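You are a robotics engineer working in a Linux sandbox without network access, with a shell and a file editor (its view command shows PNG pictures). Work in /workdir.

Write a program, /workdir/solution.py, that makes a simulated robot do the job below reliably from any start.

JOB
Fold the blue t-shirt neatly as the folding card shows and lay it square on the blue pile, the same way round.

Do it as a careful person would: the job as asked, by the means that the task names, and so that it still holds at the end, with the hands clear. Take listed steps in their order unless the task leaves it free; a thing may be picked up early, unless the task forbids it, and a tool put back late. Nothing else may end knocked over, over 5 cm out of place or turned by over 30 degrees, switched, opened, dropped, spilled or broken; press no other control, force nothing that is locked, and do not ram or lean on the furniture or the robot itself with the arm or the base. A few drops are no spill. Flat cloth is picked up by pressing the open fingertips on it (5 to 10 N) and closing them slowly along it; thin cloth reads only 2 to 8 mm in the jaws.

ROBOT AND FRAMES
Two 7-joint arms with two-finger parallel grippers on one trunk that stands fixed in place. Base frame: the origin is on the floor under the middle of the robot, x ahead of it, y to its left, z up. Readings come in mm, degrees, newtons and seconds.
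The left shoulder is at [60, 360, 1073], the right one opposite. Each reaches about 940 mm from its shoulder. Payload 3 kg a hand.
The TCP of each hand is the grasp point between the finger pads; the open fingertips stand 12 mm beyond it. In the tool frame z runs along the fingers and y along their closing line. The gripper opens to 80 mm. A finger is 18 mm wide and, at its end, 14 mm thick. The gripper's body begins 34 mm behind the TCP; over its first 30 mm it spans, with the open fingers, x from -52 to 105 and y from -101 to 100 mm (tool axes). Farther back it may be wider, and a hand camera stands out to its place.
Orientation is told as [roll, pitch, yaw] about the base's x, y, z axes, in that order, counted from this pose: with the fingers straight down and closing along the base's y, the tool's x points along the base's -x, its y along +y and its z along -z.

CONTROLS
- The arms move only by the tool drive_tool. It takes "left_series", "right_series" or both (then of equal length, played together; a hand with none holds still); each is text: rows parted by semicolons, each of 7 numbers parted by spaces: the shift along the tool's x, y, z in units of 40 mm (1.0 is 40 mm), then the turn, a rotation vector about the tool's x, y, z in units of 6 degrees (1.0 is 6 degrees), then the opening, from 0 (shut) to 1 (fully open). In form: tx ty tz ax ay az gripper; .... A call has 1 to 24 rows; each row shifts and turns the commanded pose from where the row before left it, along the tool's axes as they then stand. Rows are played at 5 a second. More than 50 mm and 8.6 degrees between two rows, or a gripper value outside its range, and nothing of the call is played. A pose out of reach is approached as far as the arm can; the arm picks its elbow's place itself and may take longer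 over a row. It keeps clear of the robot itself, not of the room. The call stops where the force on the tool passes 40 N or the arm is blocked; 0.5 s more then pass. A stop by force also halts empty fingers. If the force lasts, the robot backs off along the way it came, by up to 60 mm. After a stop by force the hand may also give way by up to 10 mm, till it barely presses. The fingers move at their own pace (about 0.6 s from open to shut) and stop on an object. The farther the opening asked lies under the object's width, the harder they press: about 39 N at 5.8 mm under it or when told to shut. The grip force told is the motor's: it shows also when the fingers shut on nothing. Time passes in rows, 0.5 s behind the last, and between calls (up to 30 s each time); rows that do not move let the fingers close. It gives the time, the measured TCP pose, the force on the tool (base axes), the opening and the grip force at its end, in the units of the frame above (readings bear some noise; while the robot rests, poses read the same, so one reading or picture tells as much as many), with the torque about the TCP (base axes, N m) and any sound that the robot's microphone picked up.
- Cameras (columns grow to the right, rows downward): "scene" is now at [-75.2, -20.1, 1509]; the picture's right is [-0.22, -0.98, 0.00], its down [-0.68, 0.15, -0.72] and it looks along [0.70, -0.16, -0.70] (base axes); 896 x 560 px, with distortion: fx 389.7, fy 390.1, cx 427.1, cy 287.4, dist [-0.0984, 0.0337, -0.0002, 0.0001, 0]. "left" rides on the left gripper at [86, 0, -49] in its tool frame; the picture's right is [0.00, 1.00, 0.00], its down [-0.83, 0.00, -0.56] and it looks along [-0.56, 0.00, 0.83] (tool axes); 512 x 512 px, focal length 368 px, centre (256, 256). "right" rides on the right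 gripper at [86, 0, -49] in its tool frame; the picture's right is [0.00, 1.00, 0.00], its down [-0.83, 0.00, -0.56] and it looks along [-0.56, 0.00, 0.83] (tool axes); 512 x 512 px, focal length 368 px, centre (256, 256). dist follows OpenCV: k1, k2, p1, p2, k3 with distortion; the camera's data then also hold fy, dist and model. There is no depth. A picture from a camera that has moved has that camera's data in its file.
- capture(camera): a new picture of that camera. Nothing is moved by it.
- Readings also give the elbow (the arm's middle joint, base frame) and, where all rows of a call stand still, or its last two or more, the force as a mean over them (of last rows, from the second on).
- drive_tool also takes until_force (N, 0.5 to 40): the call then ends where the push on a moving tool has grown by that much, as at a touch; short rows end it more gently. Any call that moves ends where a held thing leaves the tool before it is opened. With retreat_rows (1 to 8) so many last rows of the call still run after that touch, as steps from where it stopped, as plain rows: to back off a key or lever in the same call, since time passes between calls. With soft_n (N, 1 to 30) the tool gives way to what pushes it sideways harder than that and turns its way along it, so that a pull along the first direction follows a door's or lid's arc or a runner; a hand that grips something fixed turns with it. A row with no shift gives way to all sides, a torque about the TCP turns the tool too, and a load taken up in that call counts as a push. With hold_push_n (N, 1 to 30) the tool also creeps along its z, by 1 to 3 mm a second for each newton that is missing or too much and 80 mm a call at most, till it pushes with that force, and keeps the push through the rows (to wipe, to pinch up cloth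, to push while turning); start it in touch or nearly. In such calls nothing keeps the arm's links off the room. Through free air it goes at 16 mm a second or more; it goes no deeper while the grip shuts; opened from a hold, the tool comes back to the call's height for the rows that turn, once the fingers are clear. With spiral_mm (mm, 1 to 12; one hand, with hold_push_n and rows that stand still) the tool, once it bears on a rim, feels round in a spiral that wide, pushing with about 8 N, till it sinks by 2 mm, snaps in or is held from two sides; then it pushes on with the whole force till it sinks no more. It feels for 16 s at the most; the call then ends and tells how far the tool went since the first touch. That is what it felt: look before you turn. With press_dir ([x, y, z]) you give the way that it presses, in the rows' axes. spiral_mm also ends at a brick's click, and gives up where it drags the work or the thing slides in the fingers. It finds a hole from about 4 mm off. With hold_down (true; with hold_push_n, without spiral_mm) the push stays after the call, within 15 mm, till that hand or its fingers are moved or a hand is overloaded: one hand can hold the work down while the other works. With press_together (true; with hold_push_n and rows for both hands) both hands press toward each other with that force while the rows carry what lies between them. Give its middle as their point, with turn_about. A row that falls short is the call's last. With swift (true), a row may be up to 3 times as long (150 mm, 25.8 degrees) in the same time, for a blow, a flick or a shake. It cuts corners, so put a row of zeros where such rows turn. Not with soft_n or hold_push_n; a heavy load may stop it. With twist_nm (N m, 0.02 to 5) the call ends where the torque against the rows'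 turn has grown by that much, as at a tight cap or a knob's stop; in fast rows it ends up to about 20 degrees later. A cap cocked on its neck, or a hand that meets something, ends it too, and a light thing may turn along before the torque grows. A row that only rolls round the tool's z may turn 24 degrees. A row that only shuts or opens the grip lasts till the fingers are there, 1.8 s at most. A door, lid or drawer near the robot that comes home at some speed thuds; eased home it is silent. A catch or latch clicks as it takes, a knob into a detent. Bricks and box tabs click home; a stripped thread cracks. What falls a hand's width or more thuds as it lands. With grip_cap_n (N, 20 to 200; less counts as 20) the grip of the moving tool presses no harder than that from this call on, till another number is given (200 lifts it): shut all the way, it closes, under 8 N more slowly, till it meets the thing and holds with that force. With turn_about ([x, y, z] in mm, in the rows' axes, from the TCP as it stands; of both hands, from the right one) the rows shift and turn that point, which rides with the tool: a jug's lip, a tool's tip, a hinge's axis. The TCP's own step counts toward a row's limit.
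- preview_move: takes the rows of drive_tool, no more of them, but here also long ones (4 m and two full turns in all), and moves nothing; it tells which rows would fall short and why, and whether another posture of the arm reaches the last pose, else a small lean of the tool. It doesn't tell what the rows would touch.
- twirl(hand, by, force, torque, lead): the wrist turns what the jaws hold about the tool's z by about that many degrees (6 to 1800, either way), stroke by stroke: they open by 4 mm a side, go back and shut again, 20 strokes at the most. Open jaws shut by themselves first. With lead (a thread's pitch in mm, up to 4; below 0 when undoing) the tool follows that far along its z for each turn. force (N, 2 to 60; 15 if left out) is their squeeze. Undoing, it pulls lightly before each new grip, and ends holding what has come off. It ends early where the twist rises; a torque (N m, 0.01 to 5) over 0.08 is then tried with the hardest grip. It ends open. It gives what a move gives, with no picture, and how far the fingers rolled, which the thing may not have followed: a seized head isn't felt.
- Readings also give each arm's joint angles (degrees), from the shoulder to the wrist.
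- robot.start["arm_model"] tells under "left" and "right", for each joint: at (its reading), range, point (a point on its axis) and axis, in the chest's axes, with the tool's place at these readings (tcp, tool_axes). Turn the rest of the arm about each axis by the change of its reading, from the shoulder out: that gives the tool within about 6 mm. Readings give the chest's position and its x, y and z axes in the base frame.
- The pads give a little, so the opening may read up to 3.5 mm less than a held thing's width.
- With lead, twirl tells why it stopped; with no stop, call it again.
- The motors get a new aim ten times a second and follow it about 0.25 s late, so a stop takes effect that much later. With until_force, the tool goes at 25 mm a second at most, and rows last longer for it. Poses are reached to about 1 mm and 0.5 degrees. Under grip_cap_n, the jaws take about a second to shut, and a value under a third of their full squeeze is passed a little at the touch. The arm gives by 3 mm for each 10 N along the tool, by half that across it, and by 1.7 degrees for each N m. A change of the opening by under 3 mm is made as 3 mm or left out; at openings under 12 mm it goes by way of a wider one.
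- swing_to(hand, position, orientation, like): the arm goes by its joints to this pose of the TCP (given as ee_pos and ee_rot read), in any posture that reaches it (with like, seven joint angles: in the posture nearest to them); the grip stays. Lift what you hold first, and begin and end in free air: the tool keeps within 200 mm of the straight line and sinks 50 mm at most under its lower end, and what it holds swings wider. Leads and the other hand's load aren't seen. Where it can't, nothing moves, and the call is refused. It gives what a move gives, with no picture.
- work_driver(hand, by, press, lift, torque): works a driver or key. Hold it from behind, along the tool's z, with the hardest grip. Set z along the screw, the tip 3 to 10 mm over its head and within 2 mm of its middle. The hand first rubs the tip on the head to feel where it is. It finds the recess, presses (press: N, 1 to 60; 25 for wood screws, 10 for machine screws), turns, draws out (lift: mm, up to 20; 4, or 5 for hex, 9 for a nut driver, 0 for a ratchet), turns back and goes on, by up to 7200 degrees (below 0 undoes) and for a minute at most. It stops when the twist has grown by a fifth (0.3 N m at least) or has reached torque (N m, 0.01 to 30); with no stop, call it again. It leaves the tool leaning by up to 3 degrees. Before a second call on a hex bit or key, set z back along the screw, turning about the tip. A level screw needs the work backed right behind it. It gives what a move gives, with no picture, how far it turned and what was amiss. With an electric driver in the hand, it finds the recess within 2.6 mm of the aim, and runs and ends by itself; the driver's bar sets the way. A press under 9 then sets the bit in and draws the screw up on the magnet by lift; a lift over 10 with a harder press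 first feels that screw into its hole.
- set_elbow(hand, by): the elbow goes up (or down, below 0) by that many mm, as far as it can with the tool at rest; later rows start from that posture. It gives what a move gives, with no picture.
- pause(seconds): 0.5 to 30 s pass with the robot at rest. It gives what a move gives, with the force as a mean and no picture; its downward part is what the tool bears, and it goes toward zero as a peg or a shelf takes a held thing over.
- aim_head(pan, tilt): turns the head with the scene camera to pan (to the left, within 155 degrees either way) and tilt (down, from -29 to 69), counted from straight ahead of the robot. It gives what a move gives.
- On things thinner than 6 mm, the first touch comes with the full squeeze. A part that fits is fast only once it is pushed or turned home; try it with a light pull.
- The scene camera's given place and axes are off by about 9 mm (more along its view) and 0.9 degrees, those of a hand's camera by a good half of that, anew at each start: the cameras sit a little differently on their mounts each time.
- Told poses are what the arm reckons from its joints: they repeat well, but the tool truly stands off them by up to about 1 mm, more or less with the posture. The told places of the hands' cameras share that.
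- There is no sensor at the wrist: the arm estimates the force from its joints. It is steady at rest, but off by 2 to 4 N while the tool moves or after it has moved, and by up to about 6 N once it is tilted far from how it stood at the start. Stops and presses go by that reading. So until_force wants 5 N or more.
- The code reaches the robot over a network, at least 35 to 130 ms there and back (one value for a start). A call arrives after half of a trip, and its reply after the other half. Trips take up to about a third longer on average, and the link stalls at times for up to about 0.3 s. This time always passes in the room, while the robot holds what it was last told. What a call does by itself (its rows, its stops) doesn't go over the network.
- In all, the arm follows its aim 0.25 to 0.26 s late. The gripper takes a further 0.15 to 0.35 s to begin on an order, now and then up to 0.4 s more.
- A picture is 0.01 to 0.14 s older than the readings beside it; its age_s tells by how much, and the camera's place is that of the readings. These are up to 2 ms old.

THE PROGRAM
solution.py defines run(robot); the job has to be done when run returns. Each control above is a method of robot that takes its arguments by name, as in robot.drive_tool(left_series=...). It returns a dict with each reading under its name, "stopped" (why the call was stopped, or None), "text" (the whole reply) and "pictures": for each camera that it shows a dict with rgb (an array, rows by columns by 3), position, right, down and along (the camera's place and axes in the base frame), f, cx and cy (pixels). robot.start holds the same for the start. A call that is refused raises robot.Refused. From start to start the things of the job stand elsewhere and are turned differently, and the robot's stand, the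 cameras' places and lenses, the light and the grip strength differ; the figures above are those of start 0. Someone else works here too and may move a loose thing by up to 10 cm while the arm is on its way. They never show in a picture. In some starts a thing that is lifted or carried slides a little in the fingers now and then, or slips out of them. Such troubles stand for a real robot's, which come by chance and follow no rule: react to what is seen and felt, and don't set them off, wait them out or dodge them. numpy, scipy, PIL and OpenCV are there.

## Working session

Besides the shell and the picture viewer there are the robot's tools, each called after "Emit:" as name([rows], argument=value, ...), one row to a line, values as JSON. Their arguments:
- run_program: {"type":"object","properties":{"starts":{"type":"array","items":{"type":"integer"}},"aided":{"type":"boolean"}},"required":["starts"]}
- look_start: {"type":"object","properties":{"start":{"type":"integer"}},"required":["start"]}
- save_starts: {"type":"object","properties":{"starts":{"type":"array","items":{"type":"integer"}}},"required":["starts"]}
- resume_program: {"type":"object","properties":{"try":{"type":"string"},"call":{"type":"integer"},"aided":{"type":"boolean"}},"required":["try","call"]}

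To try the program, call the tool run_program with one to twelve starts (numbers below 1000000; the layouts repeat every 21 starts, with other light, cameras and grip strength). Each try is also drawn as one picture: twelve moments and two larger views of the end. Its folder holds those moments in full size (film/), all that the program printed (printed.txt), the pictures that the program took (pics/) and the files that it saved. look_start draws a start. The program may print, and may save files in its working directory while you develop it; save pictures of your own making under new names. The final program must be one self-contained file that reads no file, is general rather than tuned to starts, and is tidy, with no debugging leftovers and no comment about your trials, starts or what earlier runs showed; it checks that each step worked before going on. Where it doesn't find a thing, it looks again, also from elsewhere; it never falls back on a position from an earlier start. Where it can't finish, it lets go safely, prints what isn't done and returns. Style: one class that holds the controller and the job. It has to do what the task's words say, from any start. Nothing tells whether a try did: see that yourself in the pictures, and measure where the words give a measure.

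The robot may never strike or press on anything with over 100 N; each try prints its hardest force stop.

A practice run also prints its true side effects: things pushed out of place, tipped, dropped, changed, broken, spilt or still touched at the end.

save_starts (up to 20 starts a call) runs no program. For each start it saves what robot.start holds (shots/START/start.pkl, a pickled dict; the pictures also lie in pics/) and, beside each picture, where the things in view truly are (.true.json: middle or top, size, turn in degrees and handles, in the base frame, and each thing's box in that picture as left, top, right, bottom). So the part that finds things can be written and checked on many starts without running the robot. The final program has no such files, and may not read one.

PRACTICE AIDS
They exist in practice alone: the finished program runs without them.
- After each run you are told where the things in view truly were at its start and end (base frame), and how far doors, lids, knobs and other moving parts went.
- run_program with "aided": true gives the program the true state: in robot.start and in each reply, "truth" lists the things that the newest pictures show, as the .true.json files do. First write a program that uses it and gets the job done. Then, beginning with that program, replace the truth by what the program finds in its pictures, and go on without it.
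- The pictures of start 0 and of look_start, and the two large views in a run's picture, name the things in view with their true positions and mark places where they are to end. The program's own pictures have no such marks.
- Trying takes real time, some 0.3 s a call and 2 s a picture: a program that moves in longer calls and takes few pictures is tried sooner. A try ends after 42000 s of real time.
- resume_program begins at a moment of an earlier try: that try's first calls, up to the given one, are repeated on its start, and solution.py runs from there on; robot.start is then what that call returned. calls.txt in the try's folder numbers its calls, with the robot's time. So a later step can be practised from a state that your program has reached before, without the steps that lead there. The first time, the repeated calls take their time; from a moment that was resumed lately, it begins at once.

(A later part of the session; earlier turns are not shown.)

```bash
cd /workdir; wc dev/sol.py
```

```text
  879  5769 47446 dev/sol.py
```

```bash
cd /workdir; cat dev/sol.py | sed -n 1,420p
```

```text
"""Fold the blue t-shirt as the card shows and lay it on the blue pile.

Base frame, millimetres and degrees. The shirt is worked on lying along the
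table's front edge, hem to the left and collar to the right, because only a
strip of the table is within reach.
"""
from contextlib import suppress

import cv2
import numpy as np
from scipy.interpolate import CubicHermiteSpline
from scipy.optimize import least_squares
from scipy.spatial.transform import Rotation

HANDS = ("left", "right")
SIDE = {"left": 1, "right": -1}
UP = np.array([0.0, 0.0, 1.0])
FINGERTIP = 12.0
CAMERA_IN_TOOL = np.array([86.0, 0.0, -49.0])
CAMERA_AXIS = np.array([-0.5617, 0.0, 0.8274])
SHOULDER = np.array([60.0, 360.0, 1073.0])
WRIST_BACK, WRIST_ASIDE, WRIST_REACH = 207.0, 88.0, 708.0


class ShirtFolder:
    class Failed(Exception):
        """A step did not work out."""

    def __init__(self, robot):
        self.robot = robot
        self.state = dict(robot.start)
        self.aim = {h: self.measured(h) for h in HANDS}
        self.opening = {h: 1.0 for h in HANDS}
        self.mount = {h: np.zeros(6) for h in HANDS}
        self.table = 740.0
        self.home = None
        self.p = {}

    def work(self):
        steps = (("find the shirt and the pile", self.get_ready),
                 ("pick the shirt up", self.take_side),
                 ("spread it face down", self.spread),
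                 ("fold one side in", self.fold_near_side),
                 ("fold the other side in", self.fold_far_side),
                 ("bring the hem to the collar", self.fold_hem),
                 ("bring the pile within reach", self.fetch_pile),
                 ("lay the shirt square on the pile", self.lay_on_pile))
        for index, (_, step) in enumerate(steps):
            if not self.attempt(step, ", ".join(name for name, _ in steps[index:])):
                break
        if self.home is not None:
            self.attempt(self.return_pile, "put the pile back in its place")

    def attempt(self, step, undone):
        """Do a step; if it fails, let go safely and tell what is left undone."""
        try:
            step()
            return True
        except (self.Failed, self.robot.Refused, ValueError, IndexError) as trouble:
            print(f"Not done: {undone} ({trouble}).")
            self.withdraw()
            return False

    def note(self, tag):
        pass

    # ------------------------------------------------------------ geometry

    @staticmethod
    def heading(azimuth):
        a = np.radians(azimuth)
        return np.array([np.cos(a), np.sin(a), 0.0])

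    @staticmethod
    def azimuth(v):
        return float(np.degrees(np.arctan2(v[1], v[0])))

    def attitude(self, yaw, lean=0.0, toward=0.0):
        """Fingers down, turned by yaw, then leant toward an azimuth."""
        tilt = Rotation.from_rotvec(lean * self.heading(toward - 90), degrees=True)
        return (tilt * Rotation.from_euler("z", yaw, degrees=True)).as_matrix() @ np.diag([-1.0, 1, -1])

    def at(self, xy, height):
        return np.array([xy[0], xy[1], self.table + height])

    @staticmethod
    def overreach(hand, position, axes):
        """By how much the wrist would be too far from the shoulder."""
        arm = position - WRIST_BACK * axes[:, 2] - SHOULDER * [1, SIDE[hand], 1]
        along = arm @ axes[:, 2]
        aside = np.sqrt(arm @ arm - along ** 2) - WRIST_ASIDE
        return np.hypot(along, aside) - WRIST_REACH

    def within_reach(self, hand, position, axes, toward=None, most=80, spare=0.0):
        """The axes, leant no further toward an azimuth (outward if None) than the reach calls for."""
        if toward is None:
            toward = self.azimuth(position - SHOULDER * [1, SIDE[hand], 1])
        degree = Rotation.from_rotvec(self.heading(toward - 90), degrees=True).as_matrix()
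        for _ in range(most):
            miss = self.overreach(hand, position, axes)
            if miss <= -spare or self.overreach(hand, position, degree @ axes) > miss:
                break
            axes = degree @ axes
        return axes

    def pose(self, hand, position, yaw, lean=0.0, toward=None, most=80, spare=5.0):
        position = np.asarray(position, float)
        if toward is None:
            toward = self.azimuth(position - SHOULDER * [1, SIDE[hand], 1])
        return position, self.within_reach(hand, position, self.attitude(yaw, lean, toward), toward, int(most - lean), spare)

    # -------------------------------------------------------------- motion

    def measured(self, hand):
        turn = Rotation.from_euler("xyz", self.state[hand + "_ee_rot"], degrees=True)
        return np.array(self.state[hand + "_ee_pos"], float), turn.as_matrix() @ np.diag([-1.0, 1, -1])

    def width(self, hand):
        return self.state[hand + "_grip_width"]

    def miss(self, rows, index):
        """How far the hands stand from a row, a degree counting as two millimetres."""
        def off(now, row):
            twist = np.degrees(Rotation.from_matrix(now[1].T @ row[1]).magnitude())
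            return max(np.linalg.norm(now[0] - row[0]), 2 * twist)
        return max(off(self.measured(h), rows[h][index]) for h in rows)

    def send(self, rows, **options):
        """One call through rows of (position, axes, opening), counted from where the hands truly are."""
        for hand, poses in rows.items():
            position, axes = self.measured(hand)
            text = []
            for to, to_axes, opening in poses:
                shift = axes.T @ (to - position)
                turn = Rotation.from_matrix(axes.T @ to_axes).as_rotvec(degrees=True)
                if np.linalg.norm(shift) > 49.5 or np.linalg.norm(turn) > 8.5:
                    options["swift"] = True
                text.append(" ".join(f"{v:.4f}" for v in (*shift / 40, *turn / 6, opening)))
                position, axes = to, to_axes
            options[hand + "_series"] = "; ".join(text)
            self.aim[hand], self.opening[hand] = (position, axes), opening
        self.state.update(self.robot.drive_tool(**options))

    def play(self, rows, **options):
        """Drive through the rows, going on behind one that falls a little short."""
        count, first = len(next(iter(rows.values()))), 0
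        while first < count:
            last = min(first + 24, count)
            self.send({h: r[first:last] for h, r in rows.items()}, **options)
            if options and (self.state["stopped"] or last == count):
                self.aim.update({h: self.measured(h) for h in rows})
                return
            if self.miss(rows, last - 1) > 12:
                last = 1 + min(range(first, last), key=lambda i: self.miss(rows, i))
                if self.state["stopped"] or self.miss(rows, last - 1) > 45:
                    self.aim.update({h: self.measured(h) for h in rows})
                    raise self.Failed(f"a move was cut short ({self.state['stopped'] or 'out of reach'})")
            first = last

    def leg(self, start, goal, step, turn):
        """Rows that take the hands straight from one set of poses to the next."""
        for count in range(1, 200):
            rows, fine = {}, True
            for h, (position, axes, opening) in goal.items():
                spin = Rotation.from_matrix(start[h][1].T @ axes).as_rotvec()
                rows[h] = []
                last = start[h]
                for t in np.arange(1, count + 1) / count:
                    p = start[h][0] + (position - start[h][0]) * t
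                    a = self.within_reach(h, p, start[h][1] @ Rotation.from_rotvec(spin * t).as_matrix(), spare=-8)
                    fine &= np.linalg.norm(p - last[0]) <= step
                    fine &= np.degrees(Rotation.from_matrix(last[1].T @ a).magnitude()) <= turn
                    last = p, a, opening
                    rows[h].append(last)
            if fine:
                return rows
        raise self.Failed("a move could not be planned")

    def move(self, step=120.0, turn=22.0, **ways):
        """Take the hands together through waypoints (position, axes, opening); what is left out stays."""
        options = {k: ways.pop(k) for k in list(ways) if k not in HANDS}
        ways = {h: w if isinstance(w, list) else [w] for h, w in ways.items()}
        rows = {h: [(*self.aim[h], self.opening[h])] for h in ways}
        for i in range(max(map(len, ways.values()))):
            now = {h: rows[h][-1] for h in ways}
            points = {h: (*way[min(i, len(way) - 1)], None, None, None) for h, way in ways.items()}
            goal = {h: [old if new is None else np.asarray(new, float) for old, new in zip(now[h], points[h])]
                    for h in ways}
            for h, more in self.leg(now, goal, step, turn).items():
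                rows[h] += more
        self.play({h: r[1:] for h, r in rows.items()}, **options)

    def follow(self, poses, **options):
        """Carry the shirt through poses of both hands, and check that they still hold it."""
        self.move(**{h: [pose[h] for pose in poses] for h in HANDS}, **options)
        if not self.holding():
            raise self.Failed("the shirt slipped out of the fingers")

    def holding(self):
        return all(self.width(h) > 1.0 for h in HANDS)

    def relax(self, hand):
        """Bring an elbow that has wandered aside back up."""
        if abs(self.state[hand + "_joint angles"][2]) > 24:
            try:
                self.state.update(self.robot.swing_to(
                    hand=hand, position=list(self.state[hand + "_ee_pos"]),
                    orientation=list(self.state[hand + "_ee_rot"]), like=[0, 20, 0, 90, 0, 80, 0]))
            except self.robot.Refused:
                return
            self.aim[hand] = self.measured(hand)

    def pinch(self, grips, opening, least, force=6, rows=1, step=120):
        """Press the open fingertips on the cloth and close them along it; open again if too little is caught."""
        self.move(step=step, **{h: [(p + 40 * UP, axes, opening), (p + 8 * UP,), (p,)] for h, (p, axes) in grips.items()})
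        self.note("over")
        self.play({h: [(*self.aim[h], opening)] * 2 for h in grips}, hold_push_n=force)
        self.note("pressed")
        self.play({h: [(*self.aim[h], left) for left in np.linspace(opening, 0, rows + 1)[1:]] for h in grips}, hold_push_n=force)
        if self.state["stopped"]:
            self.play({h: [(*self.aim[h], 0)] for h in grips}, hold_push_n=force)
        self.note("pinched")
        if all(self.width(h) > least for h in grips):
            return True
        self.move(**{h: (self.aim[h][0] + 4 * UP,) for h in grips})
        self.play({h: [(*self.aim[h], opening)] for h in grips})
        self.move(step=45, **{h: (self.aim[h][0] + 36 * UP,) for h in grips})
        return False

    def let_go(self, outward, sweep):
        """Open, stroke the edge that stood in the jaws flat toward an azimuth, and rise."""
        self.play({h: [(*self.aim[h], 0.3)] for h in HANDS})
        self.note("opened")
        way = ((sweep / 2, 0), (sweep, 2), (sweep * 1.3, 24), (sweep * 1.3, 70), (sweep * 1.3, 115))
        self.move(step=49, **{h: [(self.aim[h][0] + s * self.heading(outward) + z * UP,) for s, z in way] for h in HANDS})

    def withdraw(self):
        """Set down what the hands hold, open them and raise them clear."""
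        held = {h: self.aim[h][0] for h in HANDS if self.opening[h] == 0}
        with suppress(self.Failed, self.robot.Refused):
            if held:
                x, _, z = np.min(list(held.values()), axis=0)
                shift = np.array([np.clip(x, self.edge + 60, self.edge + 200) - x, 0, 0])
                drop = max(z - self.table - 70, 0) * UP
                self.move(step=45, turn=8, until_force=15, **{h: [(p + shift,), (p + shift - drop,)] for h, p in held.items()})
        with suppress(self.Failed, self.robot.Refused):
            self.move(**{h: (None, None, 1.0) for h in HANDS})
            self.move(step=45, **{h: (self.at(self.aim[h][0], max(self.aim[h][0][2] - self.table, 200)),) for h in HANDS})

    # -------------------------------------------------------------- vision

    @staticmethod
    def shifted(picture, mount):
        """The picture with its camera moved and turned in its own axes."""
        axes = np.array([picture["right"], picture["down"], picture["along"]], float)
        right, down, along = Rotation.from_rotvec(mount[3:], degrees=True).as_matrix() @ axes
        return {**picture, "position": picture["position"] + mount[:3] @ axes,
                "right": right, "down": down, "along": along}

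    @staticmethod
    def project(picture, points):
        d = np.asarray(points, float) - picture["position"]
        depth = np.maximum(d @ picture["along"], 1e-3)
        x = np.clip(d @ picture["right"] / depth, -2, 2)
        y = np.clip(d @ picture["down"] / depth, -2, 2)
        k1, k2, p1, p2, k3 = picture.get("dist", np.zeros(5))
        r2 = x * x + y * y
        radial = 1 + r2 * (k1 + r2 * (k2 + r2 * k3))
        u = x * radial + 2 * p1 * x * y + p2 * (r2 + 2 * x * x)
        v = y * radial + 2 * p2 * x * y + p1 * (r2 + 2 * y * y)
        return np.stack([picture["cx"] + picture["f"] * u,
                         picture["cy"] + picture.get("fy", picture["f"]) * v], -1).astype(np.float32)

    def look(self, camera):
        """A new picture, with its mount corrected and the part that fingers hide marked."""
        picture = self.robot.capture(camera=camera)["pictures"][camera]
        picture = self.shifted(picture, self.mount.get(camera, np.zeros(6)))
        free = np.ones(picture["rgb"].shape[:2], np.uint8)
        if camera in HANDS:
            position, axes = self.measured(camera)
            gap = self.width(camera) / 2
            for sign in (1, -1):
                box = [(x, sign * y, z) for x in (-14, 13) for y in (gap - 5, gap + 30) for z in (-30, 14)]
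                corners = self.project(picture, position + np.array(box) @ axes.T)
                cv2.fillConvexPoly(free, cv2.convexHull(corners.astype(np.int32)), 0)
        picture["free"] = free
        return picture

    def camera_pose(self, hand, target, distance, axes):
        """The tool pose whose camera looks at the target from that distance."""
        for _ in range(30):
            position = target - axes @ (distance * CAMERA_AXIS + CAMERA_IN_TOOL)
            axes = self.within_reach(hand, position, axes, most=2, spare=10)
        return position, axes

    @staticmethod
    def blueness(rgb):
        colour = cv2.GaussianBlur(rgb.astype(np.float32), (0, 0), 0.8)
        return (colour[..., 2] - colour[..., 0]) / (colour[..., 2] + colour[..., 0] + 25)

    def blue(self, picture):
        """Above 0 where the picture shows blue cloth, whatever the colour cast."""
        tone = self.blueness(picture["rgb"])
        light = picture["rgb"].sum(2, dtype=np.float32)
        ground = np.percentile(tone[light > np.percentile(light, 70)], 15)
        rich = tone[(tone > ground + 0.15) & (light > 100)]
        return tone - ground - (0.45 * (np.median(rich) - ground) if len(rich) > 300 else 0.2)

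    @staticmethod
    def grid(centre, half, cell=1.0):
        """Points of a level plane; rows run along x, columns along y."""
        x = centre[0] + np.arange(-half[0], half[0], cell)
        y = centre[1] + np.arange(-half[1], half[1], cell)
        return np.stack([*np.meshgrid(x, y, indexing="ij"), np.full((len(x), len(y)), centre[2])], -1)

    def outlines(self, pictures, centre, half, cell=1.0, least=15000):
        """Outlines of the blue things in a level plane, each spot judged from the steepest view."""
        plane = self.grid(centre, half, cell)
        best = np.zeros(plane.shape[:2], np.float32)
        mask = np.zeros(plane.shape[:2], np.uint8)
        for picture in pictures:
            pixels = self.project(picture, plane)
            ray = picture["position"] - plane
            steep = ray[..., 2] / np.linalg.norm(ray, axis=-1)
            steep *= cv2.remap(picture["free"], pixels, None, cv2.INTER_NEAREST)
            shown = cv2.remap(self.blue(picture), pixels, None, cv2.INTER_LINEAR, borderMode=cv2.BORDER_REPLICATE) > 0
            mask = np.where(steep > best, shown, mask).astype(np.uint8)
            best = np.maximum(best, steep)
        mask = cv2.morphologyEx(mask, cv2.MORPH_OPEN, np.ones((3, 3), np.uint8))
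        found = cv2.findContours(mask, cv2.RETR_EXTERNAL, cv2.CHAIN_APPROX_NONE)[0]
        found = sorted(found, key=cv2.contourArea, reverse=True)
        return [plane[c[:, 0, 1], c[:, 0, 0], :2] for c in found if cv2.contourArea(c) * cell ** 2 > least]

    @staticmethod
    def area(outline):
        return cv2.contourArea(outline.astype(np.float32))

    @staticmethod
    def middle(outline):
        m = cv2.moments(outline.astype(np.float32))
        return np.array([m["m10"], m["m01"]]) / m["m00"]

    def farthest(self, outline, azimuth):
        reach = outline @ self.heading(azimuth)[:2]
        return outline[reach > reach.max() - 1.5].mean(0)

    def box(self, outline, near):
        """The smallest rectangle round an outline: middle, azimuth (close to near), length, width."""
        turn = cv2.minAreaRect(outline.astype(np.float32))[2]
        turn = near + (turn - near + 45) % 90 - 45
        frame = np.array([self.heading(turn)[:2], self.heading(turn + 90)[:2]])
        local = outline @ frame.T
        return (local.max(0) + local.min(0)) / 2 @ frame, turn, *np.ptp(local, axis=0)

    def track(self, pictures, centre):
        """Pixels of the same bits of cloth in all pictures, NaN where one is not seen."""
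        half, patch, search = 170, 14, 34
        plane = self.grid(centre, (half, half))
        maps = [self.project(p, plane) for p in pictures]
        views = []
        for picture, pixels in zip(pictures, maps):
            grey = cv2.remap(np.log(picture["rgb"].sum(2, dtype=np.float32) + 30), pixels, None, cv2.INTER_LINEAR)
            grey = cv2.GaussianBlur(grey, (0, 0), 0.9)
            grey -= cv2.GaussianBlur(grey, (0, 0), 4)
            views.append(grey / np.sqrt(cv2.GaussianBlur(grey * grey, (0, 0), 5) + 1e-5))
        cloth = cv2.remap(self.blue(pictures[0]), maps[0], None, cv2.INTER_LINEAR) > 0
        edge = patch + search
        tracks = []
        for i in range(edge, 2 * half - edge, 8):
            for j in range(edge, 2 * half - edge, 8):
                if not cloth[i - 8:i + 9, j - 8:j + 9].all():
                    continue
                sample = views[0][i - patch:i + patch + 1, j - patch:j + patch + 1]
                seen = [maps[0][i, j]]
                for view, pixels in zip(views[1:], maps[1:]):
                    spot = self.match(view[i - edge:i + edge + 1, j - edge:j + edge + 1], sample)
                    if spot is None:
                        seen.append((np.nan, np.nan))
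                    else:
                        (a, b), (da, db) = np.divmod(spot + (i - search, j - search), 1)
                        cell = pixels[int(a):int(a) + 2, int(b):int(b) + 2]
                        seen.append(np.einsum("a,b,abk->k", (1 - da, da), (1 - db, db), cell))
                tracks.append(seen)
        tracks = np.array(tracks, float).reshape(-1, len(pictures), 2)
        return tracks[np.isfinite(tracks[..., 0]).sum(1) >= min(3, len(pictures))]

    @staticmethod
    def match(area, sample):
        """Where the sample lies in the area, if that is beyond doubt."""
        s = cv2.matchTemplate(area, sample, cv2.TM_CCOEFF_NORMED)
        a, b = np.unravel_index(s.argmax(), s.shape)
        if not (0 < a < len(s) - 1 and 0 < b < len(s) - 1) or s[a, b] < 0.45:
            return None
        best = s[a, b]
        da = (s[a + 1, b] - s[a - 1, b]) / (2 * (2 * best - s[a + 1, b] - s[a - 1, b]) + 1e-9)
        db = (s[a, b + 1] - s[a, b - 1]) / (2 * (2 * best - s[a, b + 1] - s[a, b - 1]) + 1e-9)
        s[max(a - 3, 0):a + 4, max(b - 3, 0):b + 4] = 0
        return np.array([a + da, b + db]) if s.max() < 0.8 * best else None

    @staticmethod
    def triangulate(pictures, tracks):
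        """The points that the tracks show, and by how many pixels each sight misses its point."""
        seen = np.isfinite(tracks[..., 0])
        origins = np.array([p["position"] for p in pictures])
        rays = np.stack([np.c_[(np.nan_to_num(tracks[:, k]) - (p["cx"], p["cy"])) / p["f"], np.ones(len(tracks))]
                         @ np.array([p["right"], p["down"], p["along"]]) for k, p in enumerate(pictures)], 1)
        rays /= np.linalg.norm(rays, axis=2, keepdims=True)
        across = (np.eye(3) - rays[..., :, None] * rays[..., None, :]) * seen[..., None, None]
        points = np.linalg.solve(across.sum(1), np.einsum("nkij,kj->ni", across, origins)[..., None])[..., 0]
        sight = points[:, None] - origins
        miss = np.einsum("nkij,nkj->nki", across, sight) / np.linalg.norm(sight, axis=2, keepdims=True)
        return points, miss[seen] * pictures[0]["f"]

    def fit_mount(self, pictures, centre):
        """The shift of a hand camera on its mount that makes its pictures agree."""
        tracks = self.track(pictures, centre)
        if len(tracks) < 20:
            return None

        def misses(mount):
```

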